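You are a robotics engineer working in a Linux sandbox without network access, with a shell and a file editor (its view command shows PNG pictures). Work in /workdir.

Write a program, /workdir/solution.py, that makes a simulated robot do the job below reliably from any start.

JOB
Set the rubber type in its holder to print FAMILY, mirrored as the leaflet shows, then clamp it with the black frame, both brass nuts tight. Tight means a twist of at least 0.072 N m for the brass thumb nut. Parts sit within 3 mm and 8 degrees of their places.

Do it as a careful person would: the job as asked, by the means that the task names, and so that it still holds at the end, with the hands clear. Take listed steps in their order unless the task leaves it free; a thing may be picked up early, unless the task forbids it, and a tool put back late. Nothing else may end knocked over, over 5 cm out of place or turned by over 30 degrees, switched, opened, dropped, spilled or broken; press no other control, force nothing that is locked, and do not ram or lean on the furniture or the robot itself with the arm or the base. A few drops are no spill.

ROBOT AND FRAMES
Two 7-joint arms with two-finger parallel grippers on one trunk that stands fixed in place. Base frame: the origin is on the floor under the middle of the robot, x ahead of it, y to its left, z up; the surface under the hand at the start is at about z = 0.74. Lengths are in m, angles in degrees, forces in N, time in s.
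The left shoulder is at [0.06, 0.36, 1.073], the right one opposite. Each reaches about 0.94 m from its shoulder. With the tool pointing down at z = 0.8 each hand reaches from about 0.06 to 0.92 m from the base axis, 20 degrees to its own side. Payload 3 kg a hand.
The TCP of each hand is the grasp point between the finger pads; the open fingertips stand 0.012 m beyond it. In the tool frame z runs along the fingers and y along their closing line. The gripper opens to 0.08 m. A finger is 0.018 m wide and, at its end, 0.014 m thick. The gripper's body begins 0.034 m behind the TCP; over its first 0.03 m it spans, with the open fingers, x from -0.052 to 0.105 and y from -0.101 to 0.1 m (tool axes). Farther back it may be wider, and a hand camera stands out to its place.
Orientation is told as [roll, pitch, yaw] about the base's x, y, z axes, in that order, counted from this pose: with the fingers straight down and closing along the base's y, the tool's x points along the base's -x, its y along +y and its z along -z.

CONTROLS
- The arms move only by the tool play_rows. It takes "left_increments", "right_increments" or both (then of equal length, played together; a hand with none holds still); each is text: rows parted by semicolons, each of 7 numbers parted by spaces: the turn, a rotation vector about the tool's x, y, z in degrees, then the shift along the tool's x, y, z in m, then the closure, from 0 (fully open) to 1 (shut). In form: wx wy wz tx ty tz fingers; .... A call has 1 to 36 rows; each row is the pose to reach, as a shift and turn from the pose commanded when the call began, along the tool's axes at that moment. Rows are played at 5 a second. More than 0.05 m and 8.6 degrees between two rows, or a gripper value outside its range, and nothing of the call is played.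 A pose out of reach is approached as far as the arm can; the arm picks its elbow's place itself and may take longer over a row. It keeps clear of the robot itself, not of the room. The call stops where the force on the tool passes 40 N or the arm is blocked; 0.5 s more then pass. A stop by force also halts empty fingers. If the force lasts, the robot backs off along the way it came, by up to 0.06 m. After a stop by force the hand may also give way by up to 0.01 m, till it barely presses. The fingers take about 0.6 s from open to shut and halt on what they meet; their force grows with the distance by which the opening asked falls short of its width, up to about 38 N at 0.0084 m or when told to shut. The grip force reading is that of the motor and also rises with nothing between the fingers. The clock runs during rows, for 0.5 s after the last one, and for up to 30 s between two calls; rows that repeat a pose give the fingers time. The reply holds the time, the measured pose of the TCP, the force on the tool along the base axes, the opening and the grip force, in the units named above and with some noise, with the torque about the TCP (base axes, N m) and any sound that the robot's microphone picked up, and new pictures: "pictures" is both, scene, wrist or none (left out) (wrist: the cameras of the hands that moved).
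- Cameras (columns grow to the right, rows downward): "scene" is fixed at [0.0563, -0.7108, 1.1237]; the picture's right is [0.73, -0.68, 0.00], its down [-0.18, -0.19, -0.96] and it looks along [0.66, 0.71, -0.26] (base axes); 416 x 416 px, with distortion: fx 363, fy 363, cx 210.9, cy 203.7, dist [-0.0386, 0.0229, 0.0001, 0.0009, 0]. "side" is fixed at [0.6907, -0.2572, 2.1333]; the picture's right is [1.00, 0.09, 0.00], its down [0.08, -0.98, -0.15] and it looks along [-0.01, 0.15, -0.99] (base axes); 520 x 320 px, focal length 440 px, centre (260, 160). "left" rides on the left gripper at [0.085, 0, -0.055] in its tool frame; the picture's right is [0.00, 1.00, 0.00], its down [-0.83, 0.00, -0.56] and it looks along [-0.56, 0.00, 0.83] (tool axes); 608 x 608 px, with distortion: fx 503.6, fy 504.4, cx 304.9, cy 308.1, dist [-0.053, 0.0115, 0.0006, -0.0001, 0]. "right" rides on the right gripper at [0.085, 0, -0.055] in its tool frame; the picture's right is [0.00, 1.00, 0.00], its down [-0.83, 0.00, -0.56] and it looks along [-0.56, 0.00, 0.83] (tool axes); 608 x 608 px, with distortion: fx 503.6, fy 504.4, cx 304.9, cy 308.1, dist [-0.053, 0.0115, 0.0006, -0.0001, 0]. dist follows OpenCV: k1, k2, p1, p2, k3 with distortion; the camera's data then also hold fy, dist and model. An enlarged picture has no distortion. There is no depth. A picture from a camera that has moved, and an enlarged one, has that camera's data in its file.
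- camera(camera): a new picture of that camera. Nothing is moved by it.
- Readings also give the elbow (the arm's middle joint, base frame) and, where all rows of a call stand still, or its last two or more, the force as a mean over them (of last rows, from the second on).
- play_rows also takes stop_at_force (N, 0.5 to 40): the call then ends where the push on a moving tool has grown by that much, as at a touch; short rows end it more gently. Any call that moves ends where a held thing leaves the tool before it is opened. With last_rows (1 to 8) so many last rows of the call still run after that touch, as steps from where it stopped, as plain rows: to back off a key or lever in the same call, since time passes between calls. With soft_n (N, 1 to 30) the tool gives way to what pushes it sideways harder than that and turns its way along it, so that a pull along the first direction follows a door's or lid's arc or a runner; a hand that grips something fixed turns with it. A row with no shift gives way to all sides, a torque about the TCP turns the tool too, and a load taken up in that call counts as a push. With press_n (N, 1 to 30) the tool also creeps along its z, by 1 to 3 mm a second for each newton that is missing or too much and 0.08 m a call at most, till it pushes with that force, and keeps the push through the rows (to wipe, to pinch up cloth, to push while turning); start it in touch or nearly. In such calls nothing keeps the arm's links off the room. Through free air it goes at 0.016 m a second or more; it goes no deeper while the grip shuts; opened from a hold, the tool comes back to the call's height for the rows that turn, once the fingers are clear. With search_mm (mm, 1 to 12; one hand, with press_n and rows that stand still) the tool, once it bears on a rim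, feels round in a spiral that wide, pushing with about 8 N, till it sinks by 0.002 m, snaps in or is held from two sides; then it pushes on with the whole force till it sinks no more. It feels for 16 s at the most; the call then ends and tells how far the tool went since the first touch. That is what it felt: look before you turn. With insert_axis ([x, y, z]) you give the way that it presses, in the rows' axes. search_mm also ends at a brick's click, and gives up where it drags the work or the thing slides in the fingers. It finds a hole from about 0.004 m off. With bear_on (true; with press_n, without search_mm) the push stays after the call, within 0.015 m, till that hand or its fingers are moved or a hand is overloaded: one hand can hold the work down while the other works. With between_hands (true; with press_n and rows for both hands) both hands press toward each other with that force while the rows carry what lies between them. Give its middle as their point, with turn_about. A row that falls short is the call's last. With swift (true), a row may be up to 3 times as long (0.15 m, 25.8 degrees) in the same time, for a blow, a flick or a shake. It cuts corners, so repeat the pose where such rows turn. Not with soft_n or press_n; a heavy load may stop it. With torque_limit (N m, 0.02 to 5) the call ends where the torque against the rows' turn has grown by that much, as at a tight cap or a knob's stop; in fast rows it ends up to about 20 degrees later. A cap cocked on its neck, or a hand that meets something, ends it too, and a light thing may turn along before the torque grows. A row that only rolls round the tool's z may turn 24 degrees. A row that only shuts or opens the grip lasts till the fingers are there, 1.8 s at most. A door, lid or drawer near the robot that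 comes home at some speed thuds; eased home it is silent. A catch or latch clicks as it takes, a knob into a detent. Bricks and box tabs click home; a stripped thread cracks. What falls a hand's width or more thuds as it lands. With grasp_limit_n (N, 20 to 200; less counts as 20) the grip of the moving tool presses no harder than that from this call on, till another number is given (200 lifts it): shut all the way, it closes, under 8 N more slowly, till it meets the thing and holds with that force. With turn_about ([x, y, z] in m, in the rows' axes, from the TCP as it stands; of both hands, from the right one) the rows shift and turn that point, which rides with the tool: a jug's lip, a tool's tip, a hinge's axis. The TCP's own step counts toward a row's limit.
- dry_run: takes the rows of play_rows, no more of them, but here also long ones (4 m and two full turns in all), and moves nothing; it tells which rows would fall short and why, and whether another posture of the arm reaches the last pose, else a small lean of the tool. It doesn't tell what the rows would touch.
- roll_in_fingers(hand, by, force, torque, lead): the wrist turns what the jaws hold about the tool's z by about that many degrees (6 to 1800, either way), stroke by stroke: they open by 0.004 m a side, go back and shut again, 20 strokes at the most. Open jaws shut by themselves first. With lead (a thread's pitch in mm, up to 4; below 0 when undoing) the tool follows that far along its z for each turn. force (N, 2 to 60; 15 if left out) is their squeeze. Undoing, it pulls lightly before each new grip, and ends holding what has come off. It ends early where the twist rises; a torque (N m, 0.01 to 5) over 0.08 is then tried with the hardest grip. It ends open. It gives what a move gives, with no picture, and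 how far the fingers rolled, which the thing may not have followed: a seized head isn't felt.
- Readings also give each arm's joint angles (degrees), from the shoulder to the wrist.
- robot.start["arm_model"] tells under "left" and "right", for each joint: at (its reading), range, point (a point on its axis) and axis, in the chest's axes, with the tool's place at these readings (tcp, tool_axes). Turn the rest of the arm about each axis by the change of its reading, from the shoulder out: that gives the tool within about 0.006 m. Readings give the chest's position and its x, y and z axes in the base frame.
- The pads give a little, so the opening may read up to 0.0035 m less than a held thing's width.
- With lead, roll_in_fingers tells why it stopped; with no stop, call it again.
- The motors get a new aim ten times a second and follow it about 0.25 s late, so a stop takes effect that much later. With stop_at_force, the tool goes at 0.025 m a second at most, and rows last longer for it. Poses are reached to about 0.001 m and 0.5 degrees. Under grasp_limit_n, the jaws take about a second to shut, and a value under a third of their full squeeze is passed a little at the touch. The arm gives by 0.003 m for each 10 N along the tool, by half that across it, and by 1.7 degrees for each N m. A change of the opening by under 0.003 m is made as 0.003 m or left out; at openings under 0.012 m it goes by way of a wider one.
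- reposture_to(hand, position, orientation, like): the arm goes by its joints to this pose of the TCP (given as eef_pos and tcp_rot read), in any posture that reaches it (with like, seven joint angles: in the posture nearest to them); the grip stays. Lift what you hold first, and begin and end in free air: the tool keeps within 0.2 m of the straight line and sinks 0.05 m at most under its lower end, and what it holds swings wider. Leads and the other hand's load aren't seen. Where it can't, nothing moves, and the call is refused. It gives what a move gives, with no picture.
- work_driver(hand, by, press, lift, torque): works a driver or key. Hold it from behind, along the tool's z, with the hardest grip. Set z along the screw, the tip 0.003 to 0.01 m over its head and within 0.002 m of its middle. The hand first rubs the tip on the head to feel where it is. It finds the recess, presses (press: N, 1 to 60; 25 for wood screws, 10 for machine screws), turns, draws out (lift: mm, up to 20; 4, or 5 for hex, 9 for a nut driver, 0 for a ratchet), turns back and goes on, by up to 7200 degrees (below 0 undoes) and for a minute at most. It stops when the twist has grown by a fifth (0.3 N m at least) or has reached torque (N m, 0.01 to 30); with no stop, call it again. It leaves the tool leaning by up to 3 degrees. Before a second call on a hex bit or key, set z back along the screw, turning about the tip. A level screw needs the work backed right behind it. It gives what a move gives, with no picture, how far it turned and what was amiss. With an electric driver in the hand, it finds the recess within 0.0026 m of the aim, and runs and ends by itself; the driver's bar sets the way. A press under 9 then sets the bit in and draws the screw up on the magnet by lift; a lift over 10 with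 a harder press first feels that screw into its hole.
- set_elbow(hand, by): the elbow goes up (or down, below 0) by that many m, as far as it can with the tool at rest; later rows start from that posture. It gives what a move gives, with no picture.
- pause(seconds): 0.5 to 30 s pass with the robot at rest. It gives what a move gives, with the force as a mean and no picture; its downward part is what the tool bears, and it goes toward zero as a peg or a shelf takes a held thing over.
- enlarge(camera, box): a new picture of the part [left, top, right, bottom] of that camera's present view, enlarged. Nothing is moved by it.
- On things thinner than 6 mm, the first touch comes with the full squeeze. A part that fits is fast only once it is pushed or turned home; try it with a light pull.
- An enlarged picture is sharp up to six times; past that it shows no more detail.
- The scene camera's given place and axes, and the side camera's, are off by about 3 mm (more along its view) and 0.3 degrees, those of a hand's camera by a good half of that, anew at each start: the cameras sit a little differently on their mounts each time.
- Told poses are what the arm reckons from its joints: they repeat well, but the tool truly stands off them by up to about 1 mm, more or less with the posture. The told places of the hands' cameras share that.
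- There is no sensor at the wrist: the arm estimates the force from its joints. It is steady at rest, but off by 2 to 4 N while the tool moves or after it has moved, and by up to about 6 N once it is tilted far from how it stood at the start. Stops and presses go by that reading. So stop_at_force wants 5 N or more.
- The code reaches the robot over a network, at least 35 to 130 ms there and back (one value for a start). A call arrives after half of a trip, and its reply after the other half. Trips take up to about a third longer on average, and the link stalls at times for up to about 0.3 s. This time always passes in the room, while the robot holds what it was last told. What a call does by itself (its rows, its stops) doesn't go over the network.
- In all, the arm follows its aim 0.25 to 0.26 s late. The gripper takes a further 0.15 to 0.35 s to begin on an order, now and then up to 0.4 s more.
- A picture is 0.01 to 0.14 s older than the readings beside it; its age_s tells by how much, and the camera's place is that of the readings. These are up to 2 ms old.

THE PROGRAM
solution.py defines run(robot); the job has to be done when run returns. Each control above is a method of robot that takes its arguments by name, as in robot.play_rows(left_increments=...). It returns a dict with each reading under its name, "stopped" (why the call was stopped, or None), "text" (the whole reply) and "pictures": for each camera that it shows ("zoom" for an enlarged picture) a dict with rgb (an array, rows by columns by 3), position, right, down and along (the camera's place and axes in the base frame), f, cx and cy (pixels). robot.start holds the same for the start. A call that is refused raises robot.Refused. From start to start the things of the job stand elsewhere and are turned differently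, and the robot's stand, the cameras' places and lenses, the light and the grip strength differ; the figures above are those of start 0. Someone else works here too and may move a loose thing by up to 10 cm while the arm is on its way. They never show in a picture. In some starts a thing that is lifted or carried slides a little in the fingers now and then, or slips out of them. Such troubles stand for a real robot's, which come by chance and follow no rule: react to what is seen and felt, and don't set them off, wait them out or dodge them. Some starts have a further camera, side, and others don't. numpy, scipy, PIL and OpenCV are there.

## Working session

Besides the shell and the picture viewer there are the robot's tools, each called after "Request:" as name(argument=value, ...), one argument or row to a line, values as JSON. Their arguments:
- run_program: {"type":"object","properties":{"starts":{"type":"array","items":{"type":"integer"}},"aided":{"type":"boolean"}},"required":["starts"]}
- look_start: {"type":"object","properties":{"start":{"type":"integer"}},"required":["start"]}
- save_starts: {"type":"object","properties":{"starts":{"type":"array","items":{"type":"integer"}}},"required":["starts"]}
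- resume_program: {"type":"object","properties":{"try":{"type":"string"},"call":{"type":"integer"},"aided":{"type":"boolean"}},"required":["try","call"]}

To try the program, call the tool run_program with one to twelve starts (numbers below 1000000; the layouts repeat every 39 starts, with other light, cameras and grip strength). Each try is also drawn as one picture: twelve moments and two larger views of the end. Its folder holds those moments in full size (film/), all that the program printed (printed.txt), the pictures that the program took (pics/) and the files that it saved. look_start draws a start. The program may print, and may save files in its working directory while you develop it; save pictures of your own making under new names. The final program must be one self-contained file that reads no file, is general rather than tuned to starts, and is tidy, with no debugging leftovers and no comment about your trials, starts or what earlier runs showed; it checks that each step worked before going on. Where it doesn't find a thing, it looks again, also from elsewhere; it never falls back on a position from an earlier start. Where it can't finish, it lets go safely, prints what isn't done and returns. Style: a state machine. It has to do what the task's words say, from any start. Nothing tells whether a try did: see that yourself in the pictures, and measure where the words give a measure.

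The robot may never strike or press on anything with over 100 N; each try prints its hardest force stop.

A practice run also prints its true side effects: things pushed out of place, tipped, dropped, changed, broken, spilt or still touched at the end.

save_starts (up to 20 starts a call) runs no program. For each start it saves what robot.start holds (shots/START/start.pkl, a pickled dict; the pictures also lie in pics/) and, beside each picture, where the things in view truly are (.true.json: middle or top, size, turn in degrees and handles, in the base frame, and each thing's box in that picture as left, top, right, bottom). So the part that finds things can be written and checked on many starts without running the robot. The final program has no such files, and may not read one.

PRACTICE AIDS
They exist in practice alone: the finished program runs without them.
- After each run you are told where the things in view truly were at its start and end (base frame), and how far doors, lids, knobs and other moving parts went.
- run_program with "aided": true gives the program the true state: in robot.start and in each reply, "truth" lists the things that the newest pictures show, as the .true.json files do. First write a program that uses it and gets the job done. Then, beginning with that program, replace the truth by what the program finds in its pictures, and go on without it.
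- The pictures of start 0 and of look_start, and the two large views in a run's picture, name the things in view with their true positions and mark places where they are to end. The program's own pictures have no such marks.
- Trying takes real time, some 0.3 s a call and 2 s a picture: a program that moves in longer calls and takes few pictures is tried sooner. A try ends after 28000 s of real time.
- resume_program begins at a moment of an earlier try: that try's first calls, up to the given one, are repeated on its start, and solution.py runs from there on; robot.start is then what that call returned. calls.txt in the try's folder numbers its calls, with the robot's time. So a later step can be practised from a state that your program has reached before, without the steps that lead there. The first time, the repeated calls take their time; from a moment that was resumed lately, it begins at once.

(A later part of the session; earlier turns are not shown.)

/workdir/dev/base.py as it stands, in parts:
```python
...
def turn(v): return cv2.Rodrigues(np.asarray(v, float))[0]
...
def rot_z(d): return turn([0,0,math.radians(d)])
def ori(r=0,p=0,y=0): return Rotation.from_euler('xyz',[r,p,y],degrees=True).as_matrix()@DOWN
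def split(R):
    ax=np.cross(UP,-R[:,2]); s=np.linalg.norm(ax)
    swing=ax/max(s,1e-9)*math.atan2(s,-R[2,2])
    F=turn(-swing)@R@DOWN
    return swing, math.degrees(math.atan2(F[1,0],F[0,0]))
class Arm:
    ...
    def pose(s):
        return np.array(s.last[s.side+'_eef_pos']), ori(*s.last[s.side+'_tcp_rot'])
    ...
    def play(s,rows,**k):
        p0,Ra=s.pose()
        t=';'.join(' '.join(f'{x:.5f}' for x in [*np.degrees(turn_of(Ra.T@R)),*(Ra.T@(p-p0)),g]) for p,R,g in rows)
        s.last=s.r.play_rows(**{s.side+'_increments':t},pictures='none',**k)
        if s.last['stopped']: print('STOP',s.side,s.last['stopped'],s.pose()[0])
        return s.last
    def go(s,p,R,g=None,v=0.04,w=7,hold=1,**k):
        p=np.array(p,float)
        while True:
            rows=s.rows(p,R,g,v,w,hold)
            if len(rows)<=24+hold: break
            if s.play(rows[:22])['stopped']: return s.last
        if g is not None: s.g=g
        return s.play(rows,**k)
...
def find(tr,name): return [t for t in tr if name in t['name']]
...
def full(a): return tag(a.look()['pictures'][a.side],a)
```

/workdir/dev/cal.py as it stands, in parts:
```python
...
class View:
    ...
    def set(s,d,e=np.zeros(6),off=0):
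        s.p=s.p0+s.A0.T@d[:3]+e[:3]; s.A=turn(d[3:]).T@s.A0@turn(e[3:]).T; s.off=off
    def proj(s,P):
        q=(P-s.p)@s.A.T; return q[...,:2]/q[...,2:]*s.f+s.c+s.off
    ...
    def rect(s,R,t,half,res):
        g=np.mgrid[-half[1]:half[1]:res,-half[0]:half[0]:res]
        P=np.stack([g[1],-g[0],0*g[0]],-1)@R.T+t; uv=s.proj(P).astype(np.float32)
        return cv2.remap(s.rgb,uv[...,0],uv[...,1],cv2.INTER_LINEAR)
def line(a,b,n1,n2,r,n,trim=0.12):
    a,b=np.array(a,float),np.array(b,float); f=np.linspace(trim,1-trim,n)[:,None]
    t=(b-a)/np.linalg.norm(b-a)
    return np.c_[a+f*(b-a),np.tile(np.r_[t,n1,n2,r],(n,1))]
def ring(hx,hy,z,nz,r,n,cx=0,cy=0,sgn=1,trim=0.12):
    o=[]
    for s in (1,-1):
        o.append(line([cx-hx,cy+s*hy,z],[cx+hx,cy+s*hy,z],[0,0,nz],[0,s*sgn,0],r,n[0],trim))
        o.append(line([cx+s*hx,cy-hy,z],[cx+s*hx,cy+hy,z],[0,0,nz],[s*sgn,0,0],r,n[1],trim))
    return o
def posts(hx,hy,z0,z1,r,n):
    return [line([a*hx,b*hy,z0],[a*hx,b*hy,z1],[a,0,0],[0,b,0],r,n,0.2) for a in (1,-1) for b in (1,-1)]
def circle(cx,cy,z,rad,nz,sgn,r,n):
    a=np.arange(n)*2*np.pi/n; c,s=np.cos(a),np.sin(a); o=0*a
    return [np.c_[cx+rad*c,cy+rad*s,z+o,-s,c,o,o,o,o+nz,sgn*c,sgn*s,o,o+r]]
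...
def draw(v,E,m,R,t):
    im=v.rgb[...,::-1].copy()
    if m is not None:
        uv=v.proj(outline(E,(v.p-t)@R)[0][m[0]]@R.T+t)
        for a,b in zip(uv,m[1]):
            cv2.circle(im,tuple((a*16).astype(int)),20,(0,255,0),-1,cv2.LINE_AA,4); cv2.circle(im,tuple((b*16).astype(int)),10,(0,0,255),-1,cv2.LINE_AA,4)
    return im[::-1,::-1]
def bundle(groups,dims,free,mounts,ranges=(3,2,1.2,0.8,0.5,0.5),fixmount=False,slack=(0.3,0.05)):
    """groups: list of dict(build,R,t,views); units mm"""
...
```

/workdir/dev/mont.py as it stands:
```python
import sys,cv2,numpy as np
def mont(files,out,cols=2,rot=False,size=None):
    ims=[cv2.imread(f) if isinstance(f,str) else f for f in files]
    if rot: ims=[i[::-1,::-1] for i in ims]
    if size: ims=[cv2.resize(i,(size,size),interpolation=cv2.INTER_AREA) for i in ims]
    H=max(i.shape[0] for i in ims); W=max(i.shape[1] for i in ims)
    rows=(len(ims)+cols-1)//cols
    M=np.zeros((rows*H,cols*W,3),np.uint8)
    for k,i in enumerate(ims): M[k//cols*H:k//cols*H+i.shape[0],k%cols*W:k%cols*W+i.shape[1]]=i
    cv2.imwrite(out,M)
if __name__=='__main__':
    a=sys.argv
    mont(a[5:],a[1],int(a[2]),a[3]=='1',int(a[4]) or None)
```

View /tmp/a.png

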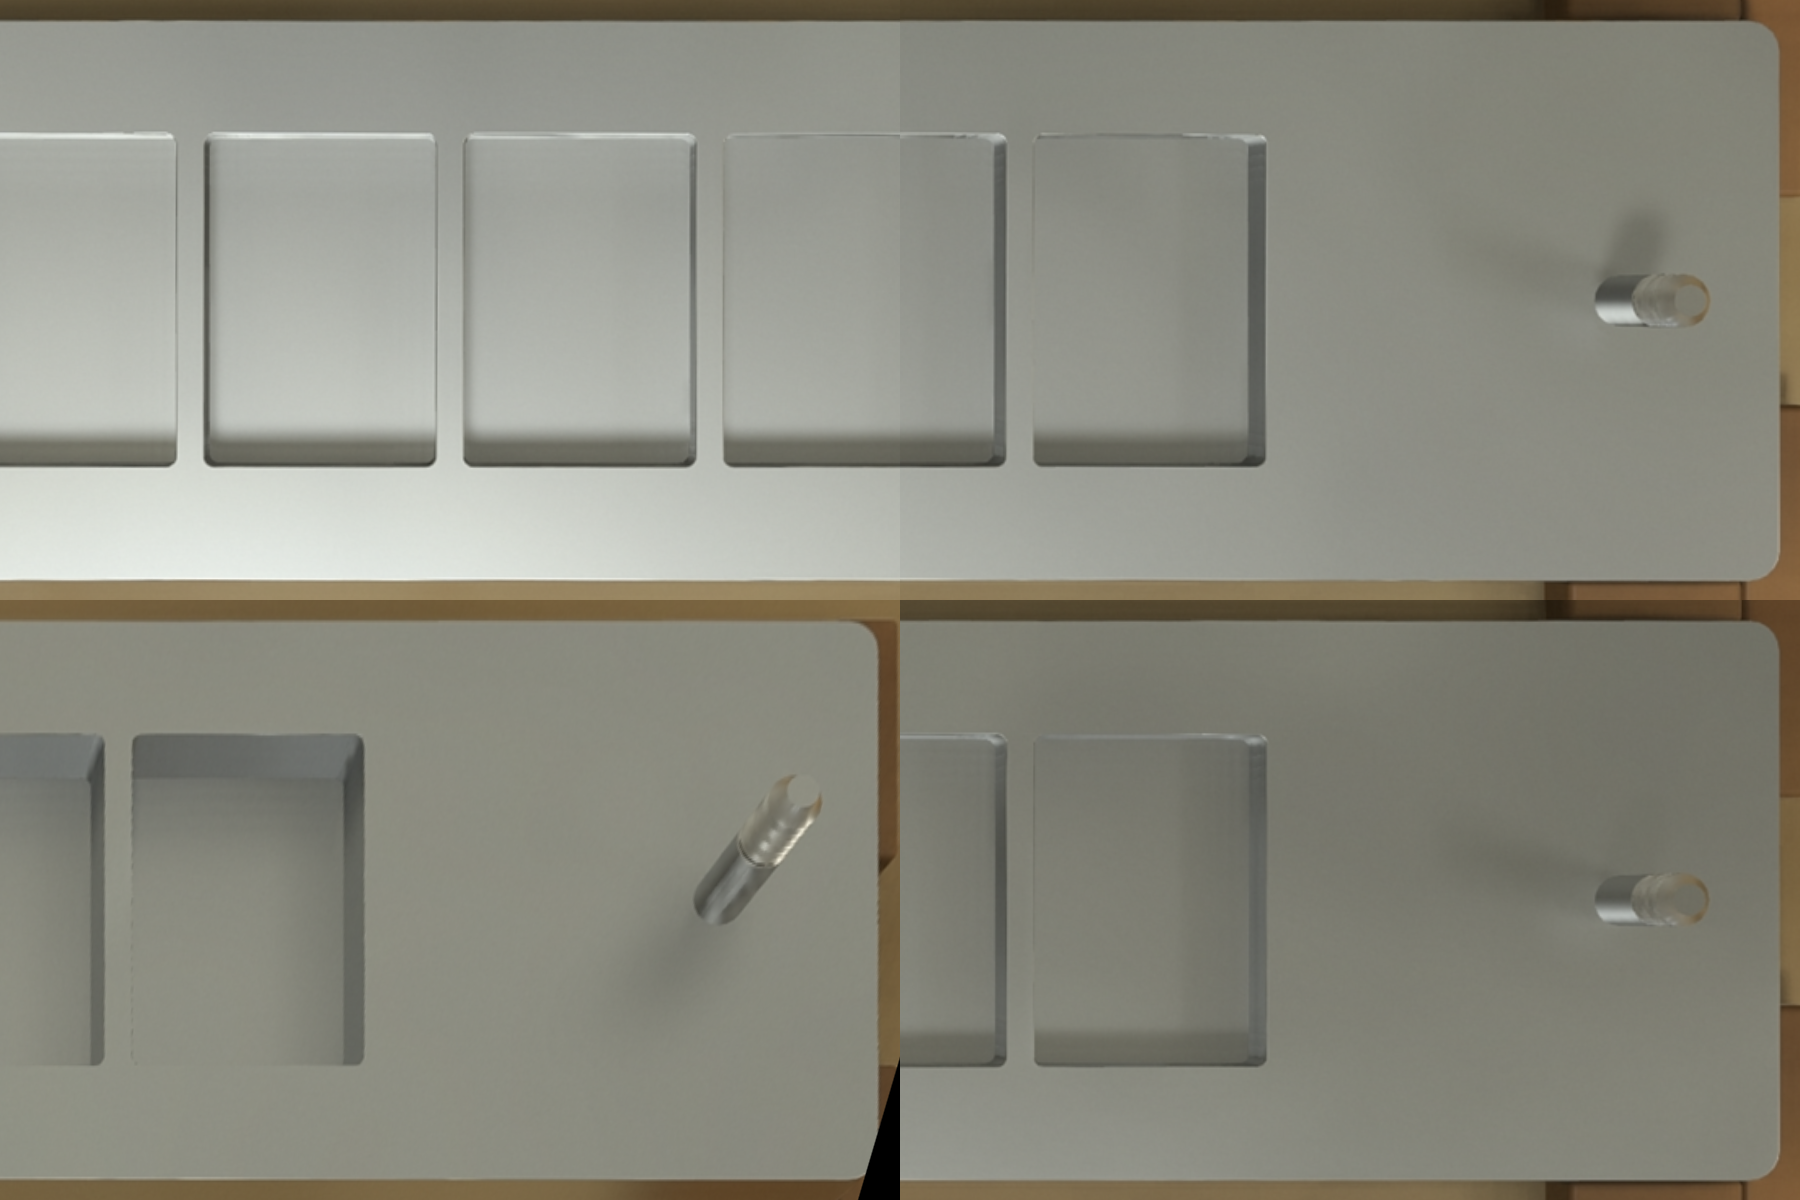

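View /tmp/b.png

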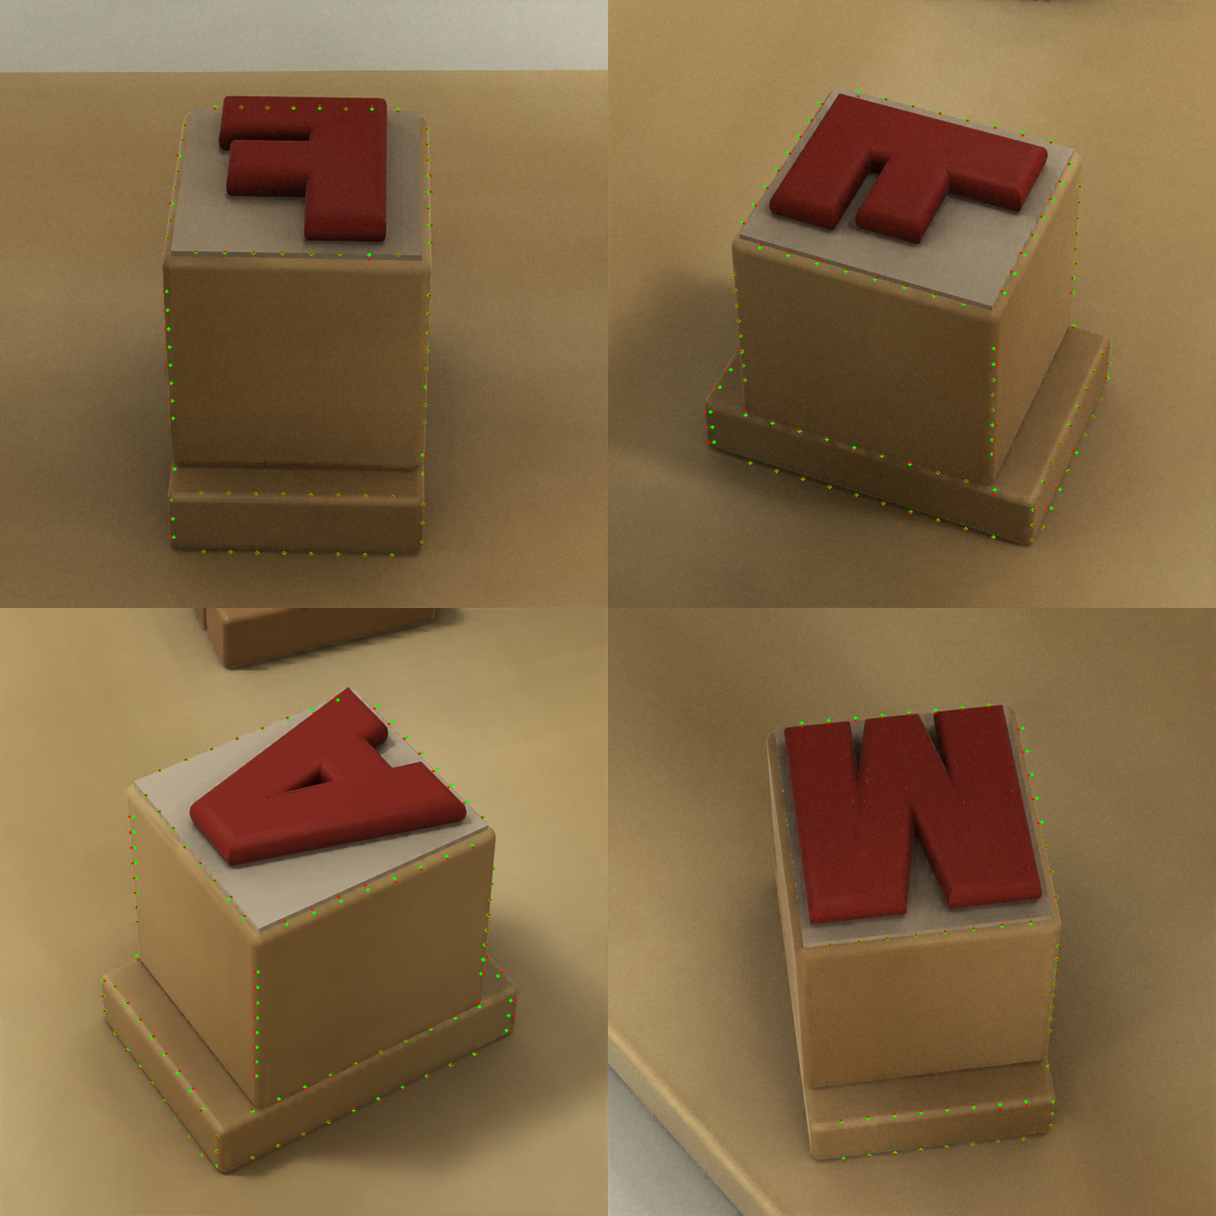

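```bash
cd /workdir; cat >> dev/cal.py <<'E'
def block(d):
    x,y,Y,h,H,r=d['bx'],d['by'],d['bY'],d['bh'],d['bH'],d['br']
    E=ring(d['qx'],d['qy'],d['qH'],1,0,(8,8))+posts(x,y,h,H,r,8)+ring(x,Y,0,-1,r,(8,10))+ring(x,Y,h,1,r,(8,10))+posts(x,Y,0,h,r,3)
    for s in (1,-1): E.append(line([-x,s*(y+1e-5),d['bc']],[x,s*(y+1e-5),d['bc']],[0,0,1],[0,s,0],0,6))
    return np.vstack(E),[([-x,-y,0],[x,y,H]),([-x,-Y,0],[x,Y,h]),([-0.007,-0.0095,H],[0.007,0.0095,0.031])]
E
cat > /tmp/c3.py <<'E'
import sys; sys.path.insert(0,'/workdir/dev')
from cal import *
log,tr,st=pickle.load(open('/workdir/runs/006_start11/log.pkl','rb'))
d,m,P=pickle.load(open('/tmp/c2.pkl','rb'))
d.update(bx=11,by=12,bY=16,bh=6.3,bH=28.3,br=0.8,qx=10.2,qy=11.2,qH=28.8,bc=6.3)
G=[]
for n in 'family':
    t=find(tr,'type '+n)[0]
    G.append(dict(build=block,R=rot_z(t['yaw']),t=np.array(t['centre'])+[0.0007,0.0005,-0.016],views=[View(z) for z in log['type '+n]]))
d,m2,out,M=bundle(G,d,['by','bh','qx','qy','qH','bc'],m,ranges=(2,1.5,1.0,0.6,0.4),fixmount=True)
d,m2,out,M=bundle(G,d,['by','bh','qx','qy','qH','bc','bx','bY','br'],m,ranges=(1.5,1.0,0.6,0.4,0.4),fixmount=True)
ims=[]
for g,o in zip(G,out):
    R,t=o[2:]; v=g['views'][0]
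    im=v.rect(R,t+R@[0,0,0.0300],(0.013,0.014),5e-5)
    l=np.log(cv2.GaussianBlur(im.astype(np.float32),(0,0),1.5)+8); red=(l[...,0]-l[...,1]>0.6).astype(np.uint8)
    cs,_=cv2.findContours(red,cv2.RETR_CCOMP,cv2.CHAIN_APPROX_NONE)
    im=im[...,::-1].copy()
    for c in cs:
        if cv2.contourArea(c)<300: continue
        p=cv2.approxPolyDP(c,7,True); cv2.polylines(im,[p],True,(0,255,0),1)
        print([(round(float(a-260)/20,1),round(float(280-b)/20,1)) for a,b in p[:,0]])
    for k in range(-10,11,5):
        cv2.line(im,(260+20*k,0),(260+20*k,560),(255,0,0),1); cv2.line(im,(0,280+20*k),(520,280+20*k),(255,0,0),1)
    ims.append(im)
mont(ims,'/tmp/a.png',3)
pickle.dump((d,m,[o[2:] for o in out]),open('/tmp/c3.pkl','wb'))
b=lambda z:z['rgb'][::-1,::-1,::-1].copy()
mont([b(z) for z in log['leaf']+log['pads'][2:3]+log['stud'][:1]+log['nut'][1:2]],'/tmp/b.png',3,size=500)
E
time python3 /tmp/c3.py
```

```text
{'by': 11.81, 'bh': 6.48, 'qx': 10.21, 'qy': 11.0, 'qH': 28.91, 'bc': 6.51}
mount [ 0.62  0.59  5.06  0.08 -0.16 -0.02  1.08 -0.01  3.66 -0.01 -0.13 -0.06
 -0.35]
pose [697.76 158.09 748.57] [  0.61  -0.14 -92.03]
pose [ 570.93 -255.81  748.99] [ -0.62   0.12 101.65]
pose [539.34 165.05 749.29] [  1.69  -0.59 147.46]
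pose [ 646.02 -263.9   748.93] [  0.37   0.09 -85.1 ]
pose [549.09   6.29 748.62] [-0.6  -0.23 39.76]
pose [ 788.05 -268.36  740.21] [ -0.45   0.21 139.13]
slack sd [0.145 0.274 0.095 0.021 0.012 0.013]
{'by': 11.46, 'bh': 6.46, 'qx': 10.21, 'qy': 10.99, 'qH': 28.54, 'bc': 6.51, 'bx': 10.75, 'bY': 15.6, 'br': -0.38}
mount [ 0.62  0.59  5.06  0.08 -0.16 -0.02  1.08 -0.01  3.66 -0.01 -0.13 -0.06
 -0.35]
pose [697.71 158.09 748.95] [  0.35  -0.21 -92.15]
pose [ 570.88 -255.82  749.33] [-2.3000e-01  6.0000e-02  1.0182e+02]
pose [539.3  164.88 749.62] [  1.82  -0.57 147.34]
pose [ 645.89 -263.95  749.34] [ 1.800e-01  4.000e-02 -8.512e+01]
pose [549.02   6.44 748.77] [-0.15 -0.31 39.84]
pose [ 787.99 -268.51  740.54] [ -0.38   0.19 139.27]
slack sd [0.171 0.274 0.098 0.024 0.015 0.012]
[(-7.1, 10.1), (-7.0, 4.4), (0.7, 4.2), (0.2, 3.0), (-6.0, 2.8), (-6.0, -2.6), (0.5, -2.8), (0.8, -9.1), (7.1, -9.1), (7.0, 10.1)]
[(-3.1, 9.8), (-8.8, -9.3), (-2.7, -9.4), (-1.8, -7.0), (2.0, -7.0), (3.0, -9.4), (8.8, -9.3), (3.1, 9.8)]
[(0.1, 0.6), (0.7, -1.1), (-0.5, -1.4)]
[(8.6, 10.5), (1.1, 10.4), (-0.7, 3.2), (-2.6, 10.4), (-9.9, 10.3), (-9.8, -8.8), (-4.1, -8.7), (-3.9, -5.1), (-2.6, -8.7), (1.9, -8.7), (3.0, -4.9), (3.4, -8.7), (8.8, -8.6)]
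[(-3.1, 9.3), (-3.1, -9.8), (3.1, -9.8), (3.1, 9.2)]
[(7.1, 8.6), (0.8, 8.5), (0.9, -4.5), (-7.0, -4.7), (-7.0, -10.7), (7.2, -10.6)]
[(-8.8, 9.4), (-3.0, -2.5), (-3.0, -9.8), (2.8, -9.9), (3.0, -2.2), (9.0, 9.4), (2.5, 9.4), (-0.1, 5.0), (-2.1, 9.5)]
real	1m15.539s
user	1m20.530s
sys	0m0.384s
```

View /tmp/a.png

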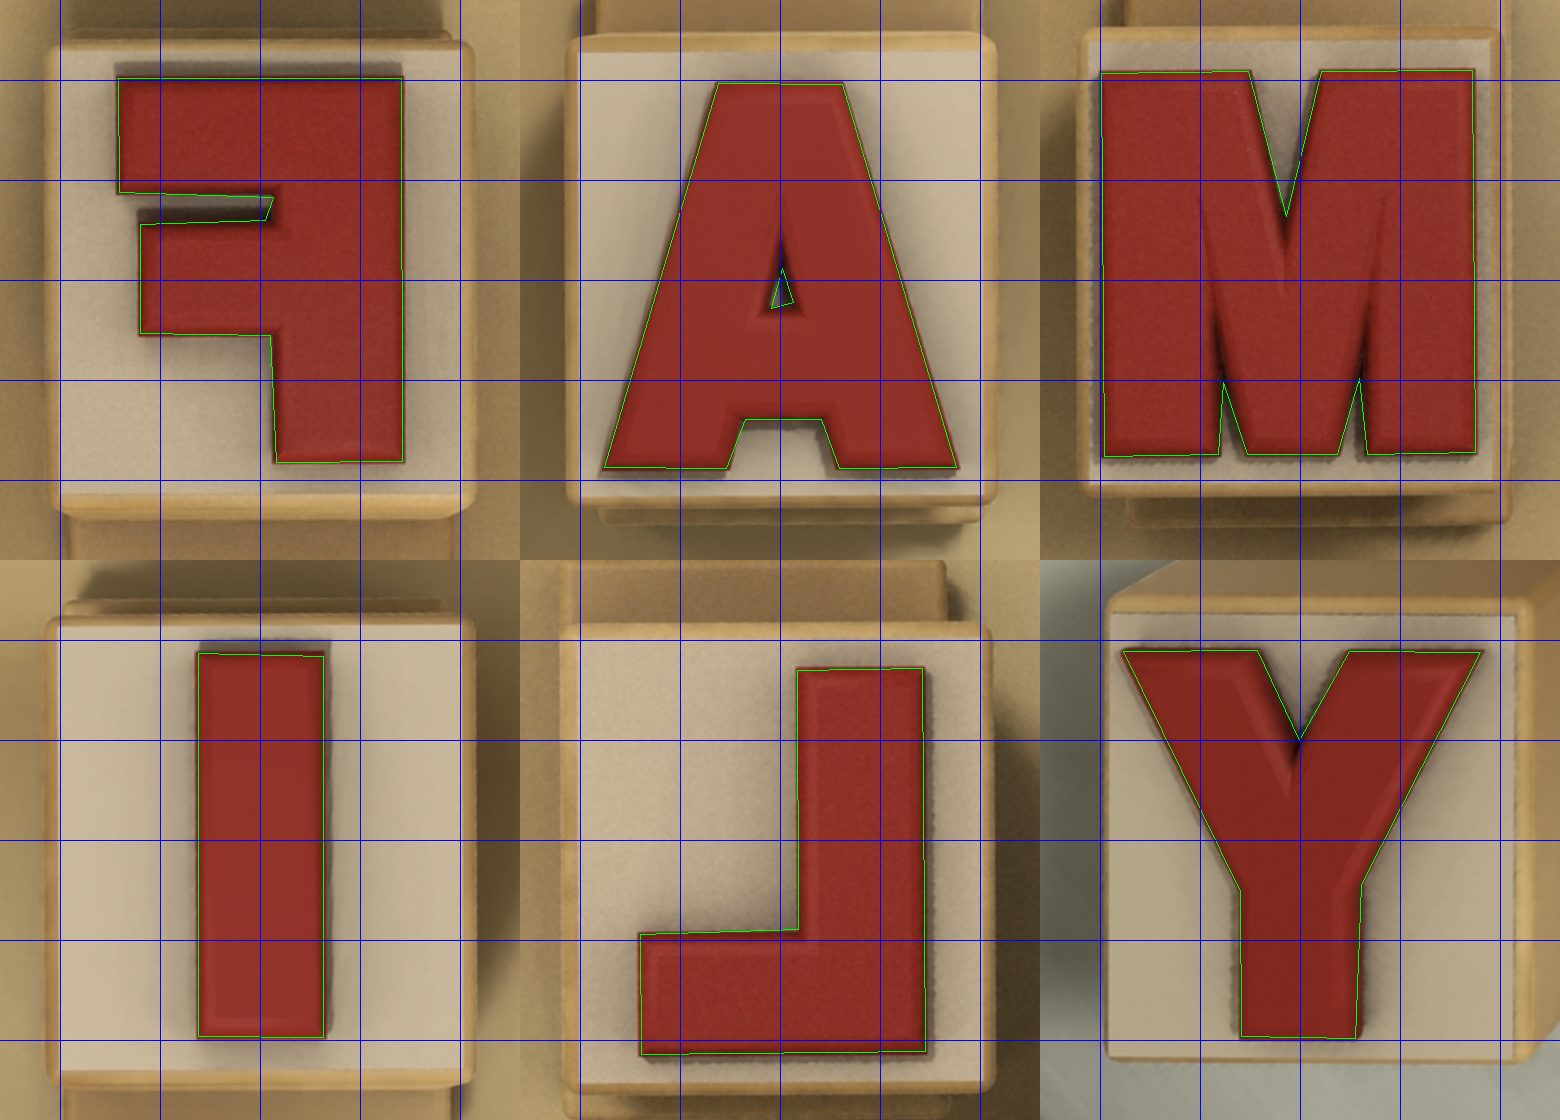

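View /tmp/b.png

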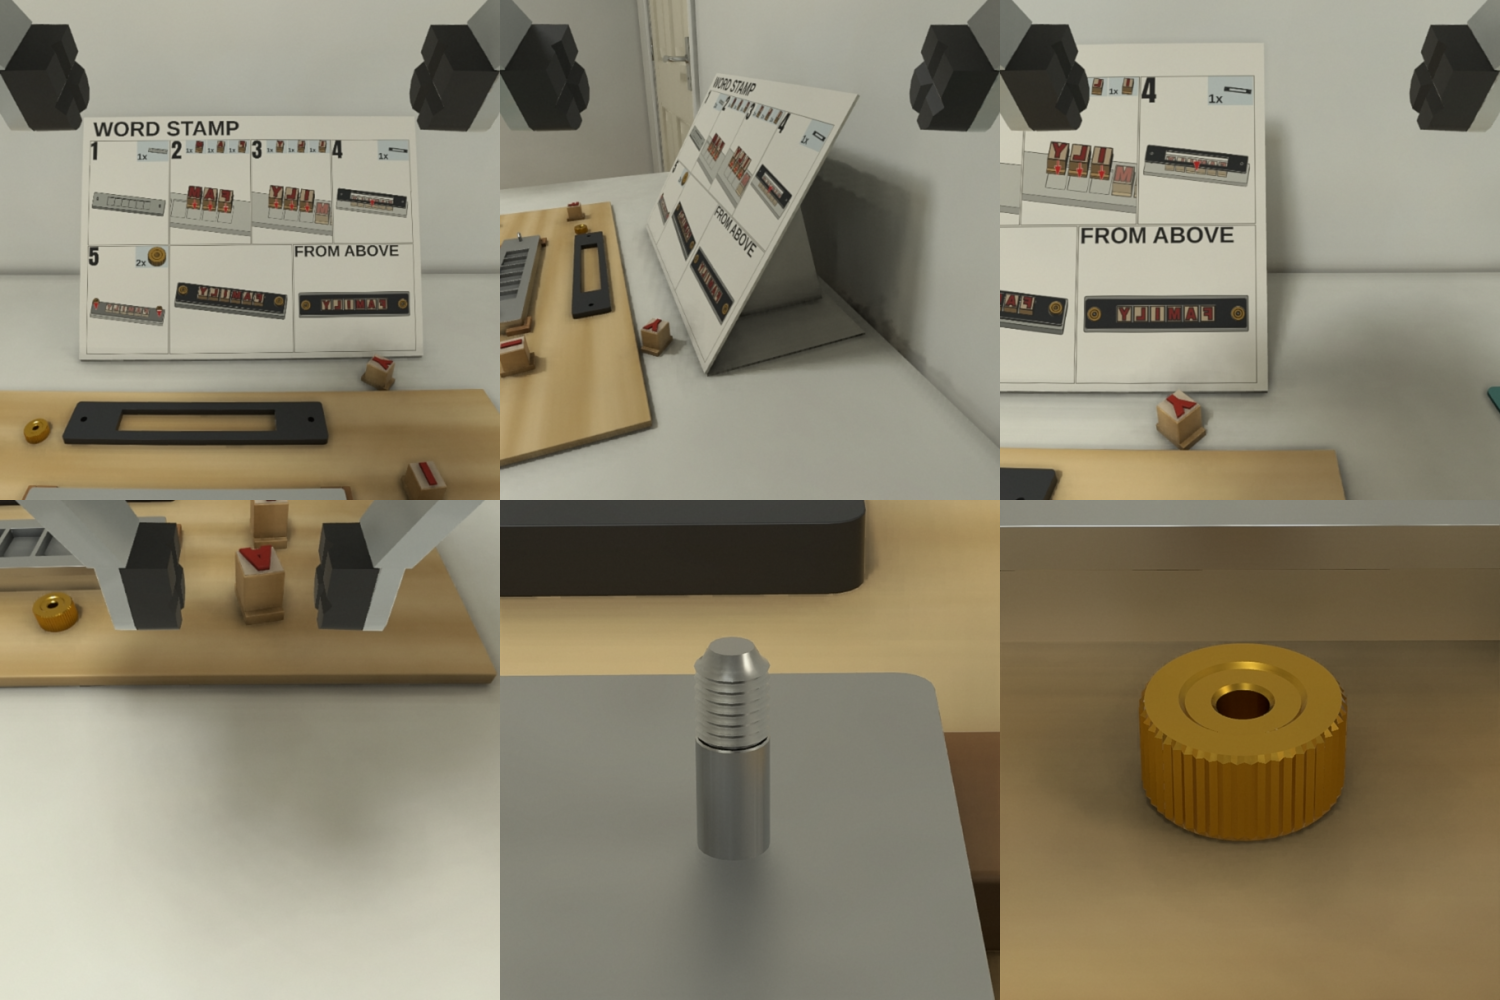

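```bash
cd /workdir; cat > /tmp/c4.py <<'E'
import sys; sys.path.insert(0,'/workdir/dev')
from cal import *
log,tr,st=pickle.load(open('/workdir/runs/006_start11/log.pkl','rb'))
d,m,P=pickle.load(open('/tmp/c3.pkl','rb'))
def leaf(d): return np.vstack(ring(d['lx'],d['ly'],0,1,0,(30,30))),[]
def nut(d):
    E=circle(0,0,d['nH'],d['nR'],1,1,0.0004,32)+circle(0,0,0,d['nR'],-1,1,0.0004,32)+circle(0,0,d['nH']-d['nd'],d['nr'],1,-1,0,16)+circle(0,0,d['nH'],d['nq'],1,-1,0,24)
    return np.vstack(E),[]
d.update(lx=210,ly=148.5,nH=11,nR=11,nd=1,nr=3.2,nq=6.7)
a=np.radians(63)
G=[dict(build=leaf,R=rot_z(-89)@turn([a,0,0]),t=np.array([.8215+.1485*np.cos(a),-.124,.742+.1485*np.sin(a)]),views=[View(z) for z in log['leaf']])]
d,m2,out,M=bundle(G,d,['lx','ly'],m,ranges=(8,6,4,3,2),fixmount=True)
ims=[draw(G[0]['views'][i],out[0][0],M[0][i],*out[0][2:]) for i in (0,1)]
G=[dict(build=nut,R=np.eye(3),t=np.array([.560,-.1425,.749]),views=[View(z) for z in log['nut']])]
d,m2,out,M=bundle(G,d,['nH','nR','nd','nr','nq'],m,ranges=(2,1.5,1,.6,.4),fixmount=True)
ims+=[draw(G[0]['views'][i],out[0][0],M[0][i],*out[0][2:]) for i in (1,)]
mont(ims,'/tmp/b.png',3,size=450)
ims=[]
for i in (0,2):
    v=View(log['pads'][i]); print(v.z['opening'])
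    x0=0 if i==0 else 110
    c=cv2.resize(np.clip(v.rgb[430:600,x0:x0+140,::-1]*1.8,0,255).astype(np.uint8),None,fx=5,fy=5,interpolation=cv2.INTER_CUBIC)
    for k in range(0,170,20):
        cv2.putText(c,str(430+k),(0,k*5+8),0,0.45,(0,0,255)); cv2.putText(c,str(x0+k),(k*5,845),0,0.45,(0,0,255))
    ims.append(c)
mont(ims,'/tmp/a.png',2)
E
time python3 /tmp/c4.py
```

```text
{'lx': 209.82, 'ly': 149.89}
mount [ 0.62  0.59  5.06  0.08 -0.16 -0.02  1.08 -0.01  3.66 -0.01 -0.13 -0.06
 -0.35]
pose [ 897.48 -123.63  875.53] [ 60.06  -0.11 -89.18]
slack sd [0.107 0.089 0.266 0.035 0.051 0.011]
{'nH': 10.84, 'nR': 10.72, 'nd': 0.88, 'nr': 2.83, 'nq': 6.77}
mount [ 0.62  0.59  5.06  0.08 -0.16 -0.02  1.08 -0.01  3.66 -0.01 -0.13 -0.06
 -0.35]
pose [ 560.55 -141.66  749.14] [-0.97 -1.9  34.2 ]
slack sd [0.076 0.269 0.054 0.021 0.008 0.014]
0.08
0.032
real	0m1.961s
user	0m3.086s
sys	0m0.184s
```

View /tmp/a.png

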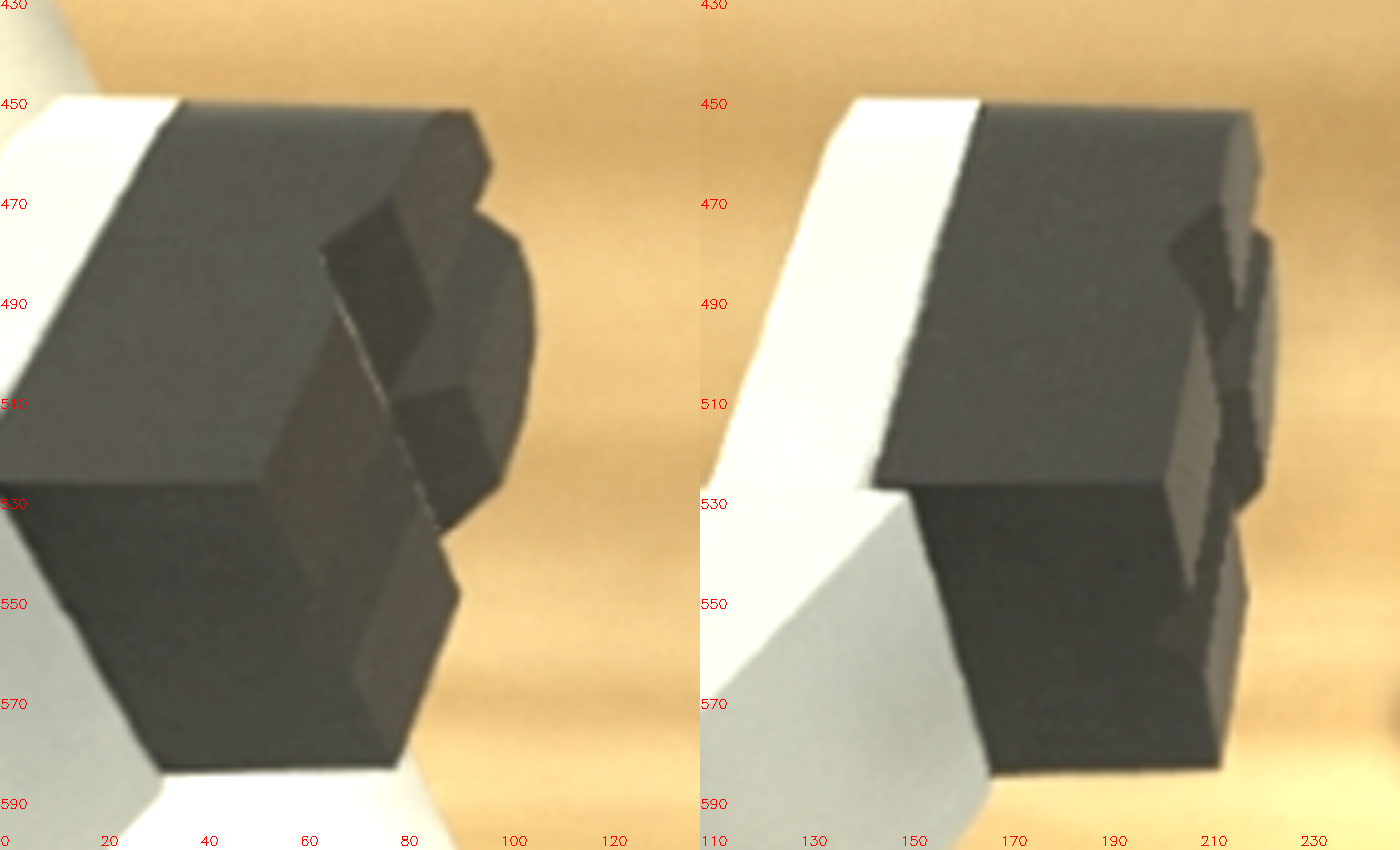

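View /tmp/b.png

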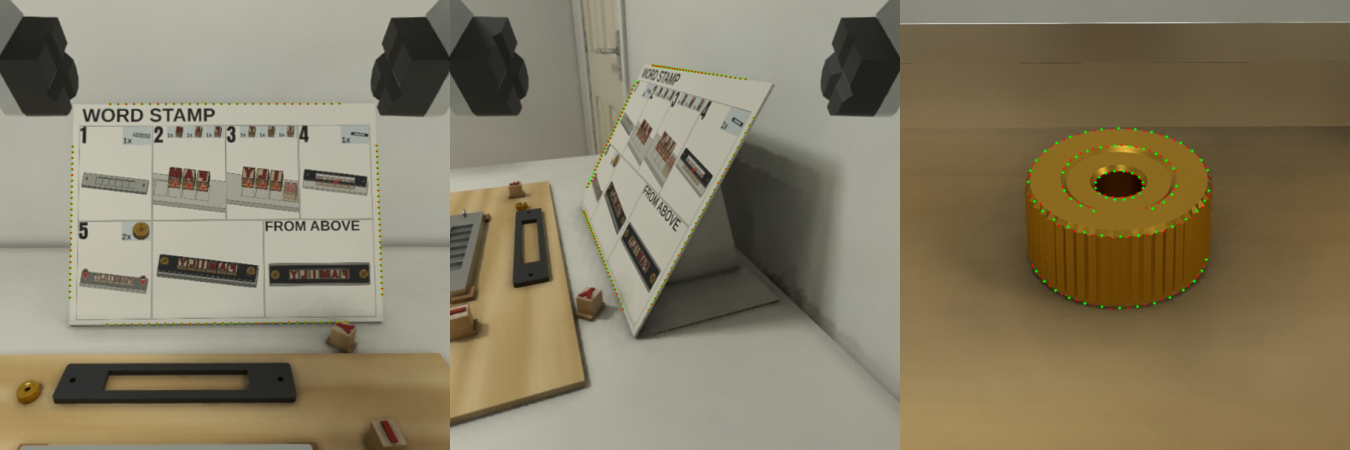

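```bash
cd /workdir; cat > /tmp/c5.py <<'E'
import sys; sys.path.insert(0,'/workdir/dev')
from cal import *
log,tr,st=pickle.load(open('/workdir/runs/006_start11/log.pkl','rb'))
d,m,P=pickle.load(open('/tmp/c3.pkl','rb'))
S=np.r_[[1e-3]*3,[np.pi/180]*3]
a=dict(A=(34.5,449.3),B=(91,451.2),C=(96,462.2),E=(101,477),F=(104.5,495),H=(97.5,526.5),J=(89.3,547.8),K=(76.8,582.8),L=(32,584))
b=dict(A=(163.5,449.5),B=(217.5,451.2),C=(219.7,462),E=(221,477),F=(223,495),H=(219.5,526.5),J=(216.8,548),K=(211.3,583),L=(165.5,584.3))
V=[View(log['pads'][i]) for i in (0,2)]
for v in V: v.set(m[:6]*S,off=-0.5); p,R=v.z['tcp']; print((v.p0-p)@R, v.A0@R)
for k in a:
    def res(x):
        o=[]
        for v,uv in zip(V,(a[k],b[k])):
            p,R=v.z['tcp']; o+=list(v.proj(p+R@(x*[1,-1,1]/1000-[0,v.z['opening']/2,0]))-np.array(uv)+0.4)
        return o
    r=least_squares(res,[0,0,0.]); print(k,r.x.round(2),np.round(r.fun,2))
E
python3 /tmp/c5.py
cat dev/base.py > solution.py; cat >> solution.py <<'E'
def g(w): return 1-w/0.08
def run(robot):
    tr=robot.start['truth']
    L=Arm(robot,'left'); R=Arm(robot,'right')
    log={}
    def add(k,z): log.setdefault(k,[]).append(z)
    H=np.array(find(tr,'holder')[0]['centre'])
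    park={L:[0.45,0.40,0.95],R:[0.45,-0.45,0.95]}
    L.go(park[L],ori()); R.go(park[R],ori())
    last=None
    def use(a):
        nonlocal last
        if last is not None and last is not a: last.go(park[last],ori())
        last=a
    def still(a,n,**k):
        p,Q=a.pose(); return a.play([(p,Q,a.g)]*n,**k)
    def short(r): return [l for l in r['text'].split('\n') if not l.startswith(('left_','right_','chest'))]
    for k,n in enumerate('family'):
        t=find(tr,'type '+n)[0]; P=np.array(t['centre']); P[2]=t['foot_top_z'][0]
        a=R if P[1]<H[1] else L; use(a)
        dy=-90-t['yaw']; dy=(dy+180)%360-180
        opts=[(abs(f-e-a.mid)+abs(f-a.mid),f-e,f) for f in (90,-90) for e in (dy,dy+360,dy-360) if abs(f-e-a.mid)<150]
        _,y0,y1=min(opts)
        if n=='y':
            P0=P.copy()
        print('==',n,a.side,y0,y1)
        pitch=0
        a.go(P+[0,0,0.08],ori(0,0,y0),g=g(0.045))
        a.go(P+[0,0,0.021],ori(0,0,y0),v=0.02); print('at',a.st())
        a.g=1; still(a,1); print('grip',a.st())
        add('held',full(a))
        a.go(P+[0,0,0.08],ori(0,0,y0))
        T=np.array([H[0]+0.0005,H[1]+(k-2.5)*0.026,0.765])+[[0,0,0],[0,0.0015,0],[0.0015,0,0],[0,0,0],[0,-0.002,0],[0,0,0]][k]
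        a.go(T+[0,0,0.07],ori(0,0,y1))
        a.go(T+[0,0,0.027],ori(0,0,y1),v=0.015); print('hover',T,a.st())
        add('hover',full(a))
        r=a.go(T+[0,0,0.012],ori(0,0,y1),v=0.003,stop_at_force=6); print('down',a.st(),short(r))
        if a.pose()[0][2]>0.7825:
            r=still(a,5,press_n=8,search_mm=3); print('search',a.st(),short(r))
        add('in',full(a))
        a.g=g(0.036); still(a,1); print('open',a.st())
        a.go(a.pose()[0]+[0,0,0.06],ori(0,0,y1))
    a=R; use(a)
    P=np.array(find(tr,'frame')[0]['centre']); P[2]=0.749
    a.go(P+[0,0,0.08],ori(0,0,90),g=g(0.062))
    a.go(P+[0,0,0.017],ori(0,0,90),v=0.02)
    r=a.go(P+[0,0,0.008],ori(0,0,90),v=0.002,stop_at_force=6); print('touch',a.st(),short(r))
    r=a.go(P+[0,0,0.018],ori(0,0,90)); r=a.go(P+[0,0,0.0128],ori(0,0,90)); print(a.st())
    a.g=1; still(a,1); print('grip',a.st())
    a.go(P+[0,0,0.08],ori(0,0,90),v=0.02); add('frame',full(a))
    T=np.array([H[0]+0.0005,H[1],0.765])
    a.go(T+[0,0,0.065],ori(0,0,90),v=0.02)
    a.go(T+[0,0,0.043],ori(0,0,90),v=0.01); add('frame',full(a)); print('hover',a.st())
    r=a.go(T+[0,0,0.010],ori(0,0,90),v=0.003,stop_at_force=6); print('down',a.st(),short(r))
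    for _ in range(2):
      if a.pose()[0][2]>0.7815:
        r=still(a,5,press_n=8,search_mm=3); print('search',a.st(),short(r))
    add('frame',full(a))
    a.g=g(0.062); still(a,1); a.go(a.pose()[0]+[0,0,0.06],ori(0,0,90))
    for t in find(tr,'nut'):
        P=np.array(t['centre']); P[2]=0.749; a=R if P[1]<H[1] else L; use(a); s=-1 if a is R else 1
        a.go(P+[0,0,0.08],ori(),g=g(0.04)); a.go(P+[0,0,0.0135],ori(),v=0.02)
        a.g=1; still(a,1); print('grip',a.st())
        a.go(P+[0,0,0.08],ori()); T=H+[0.0005,s*0.112,0]; T[2]=0.780
        a.go(T+[0,0,0.06],ori()); a.go(T+[0,0,0.02],ori(),v=0.015); add('nut',full(a))
        r=a.go(T+[0,0,0.005],ori(),v=0.003,stop_at_force=6); print('down',a.st(),short(r)); add('nut',full(a))
        for _ in range(4):
            r=a.last=robot.roll_in_fingers(hand=a.side,by=1800,lead=0.8,torque=0.1); print('roll',a.st(),short(r),r['stopped'],[k for k in r if not k.startswith(('left','right','chest'))]); add('nut',full(a))
            if r['stopped']: break
        a.g=g(0.04); a.go(a.pose()[0]+[0,0,0.06],a.pose()[1])
    pickle.dump((log,tr,robot.start),open('log.pkl','wb'))
E
grep -A11 '== 17 \|== 22 ' tab.txt
```

```text
[ 0.0849936   0.00144504 -0.0549    ] [[-1.14868996e-03  9.99999316e-01  2.18142761e-04]
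 [-8.26244135e-01 -8.26216564e-04 -5.63311589e-01]
 [-5.63311023e-01 -8.27309544e-04  8.26244520e-01]]
[ 0.08490669  0.00105545 -0.0553    ] [[ 7.38213832e-04  9.99999707e-01  2.01428359e-04]
 [-8.26251106e-01  7.23415105e-04 -5.63301506e-01]
 [-5.63301487e-01  2.49406559e-04  8.26251398e-01]]
A [ 6.32  9.19 12.19] [ 0.02  1.15 -0.02 -1.15]
B [ 4.59 -0.68 13.23] [ 0.01  1.   -0.01 -1.  ]
C [ 1.1  -0.74 13.47] [ 0.01  0.89 -0.01 -0.89]
E [-3.84 -0.49 13.74] [ 0.01  0.97 -0.01 -0.97]
F [-7.93 -0.69 12.48] [ 0.02  0.98 -0.01 -0.98]
H [-10.53  -0.49   7.12] [ 0.02  1.03 -0.02 -1.03]
J [-9.93 -0.71  2.33] [ 0.02  1.2  -0.02 -1.2 ]
K [-10.39  -0.61  -4.01] [ 0.02  1.29 -0.02 -1.3 ]
L [-11.29   7.87  -3.78] [ 0.02  1.36 -0.02 -1.36]
== 17 [0.5094, 0.2453, 1.0869] [0.4908, -0.2351, 1.0449] [0.0, 0.0, 0.0] [0.0, 0.0, 0.0] ['scene', 'right', 'left', 'side'] [-0.0, -0.0, 1.0731]
    rubber type f [0.688, 0.135, 0.765] [0.022, 0.032, 0.031] -3.0 0 [0.749, 0.78]
    rubber type a [0.652, -0.348, 0.765] [0.022, 0.032, 0.031] -15.0 0 [0.749, 0.78]
    rubber type m [0.584, 0.108, 0.765] [0.022, 0.032, 0.031] 122.0 0 [0.749, 0.78]
    rubber type i [0.62, -0.289, 0.765] [0.022, 0.032, 0.031] 26.0 0 [0.749, 0.78]
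    rubber type l [0.759, 0.234, 0.765] [0.022, 0.032, 0.031] -105.0 0 [0.749, 0.78]
    rubber type y [0.689, -0.236, 0.765] [0.022, 0.032, 0.031] 80.0 0 [0.749, 0.78]
    black clamp frame [0.715, -0.034, 0.753] [0.252, 0.046, 0.008] 101.0 0 [0.749, 0.757]
    brass thumb nut [0.63, 0.13, 0.754] [0.022, 0.022, 0.011] -90.0 0 [0.749, 0.76]
    brass thumb nut [0.56, -0.257, 0.754] [0.022, 0.022, 0.011] 90.0 0 [0.749, 0.76]
    metal type holder [0.615, -0.07, 0.764] [0.256, 0.056, 0.031] -90.0 0 [0.749, 0.78]
    rubber type board [0.64, -0.07, 0.748] [0.62, 0.25, 0.016] -90.0 0 [0.74, 0.756]
--
== 22 [0.5339, 0.3361, 1.0924] [0.6425, -0.2145, 1.035] [0.0, -0.1, 0.1] [0.0, 0.0, 0.0] ['scene', 'right', 'left', 'side'] [-0.0, 0.0001, 1.0731]
    rubber type f [0.805, 0.207, 0.765] [0.022, 0.032, 0.031] 92.0 0 [0.749, 0.78]
    rubber type a [0.736, -0.269, 0.765] [0.022, 0.032, 0.031] 104.0 0 [0.749, 0.78]
    rubber type m [0.713, 0.264, 0.765] [0.022, 0.032, 0.031] 97.0 0 [0.749, 0.78]
    rubber type i [0.827, -0.237, 0.765] [0.022, 0.032, 0.031] -119.0 0 [0.749, 0.78]
    rubber type l [0.644, 0.227, 0.765] [0.022, 0.032, 0.031] -173.0 0 [0.749, 0.78]
    rubber type y [0.815, -0.184, 0.765] [0.022, 0.032, 0.031] 74.0 0 [0.749, 0.78]
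    black clamp frame [0.82, -0.02, 0.753] [0.252, 0.046, 0.008] -90.0 0 [0.749, 0.757]
    brass thumb nut [0.857, 0.154, 0.754] [0.022, 0.022, 0.011] 142.0 0 [0.749, 0.76]
    brass thumb nut [0.651, -0.073, 0.754] [0.022, 0.022, 0.011] 64.0 0 [0.749, 0.76]
    metal type holder [0.715, -0.02, 0.764] [0.256, 0.056, 0.031] -90.0 0 [0.749, 0.78]
    rubber type board [0.74, -0.02, 0.748] [0.62, 0.25, 0.016] -90.0 0 [0.74, 0.756]
```

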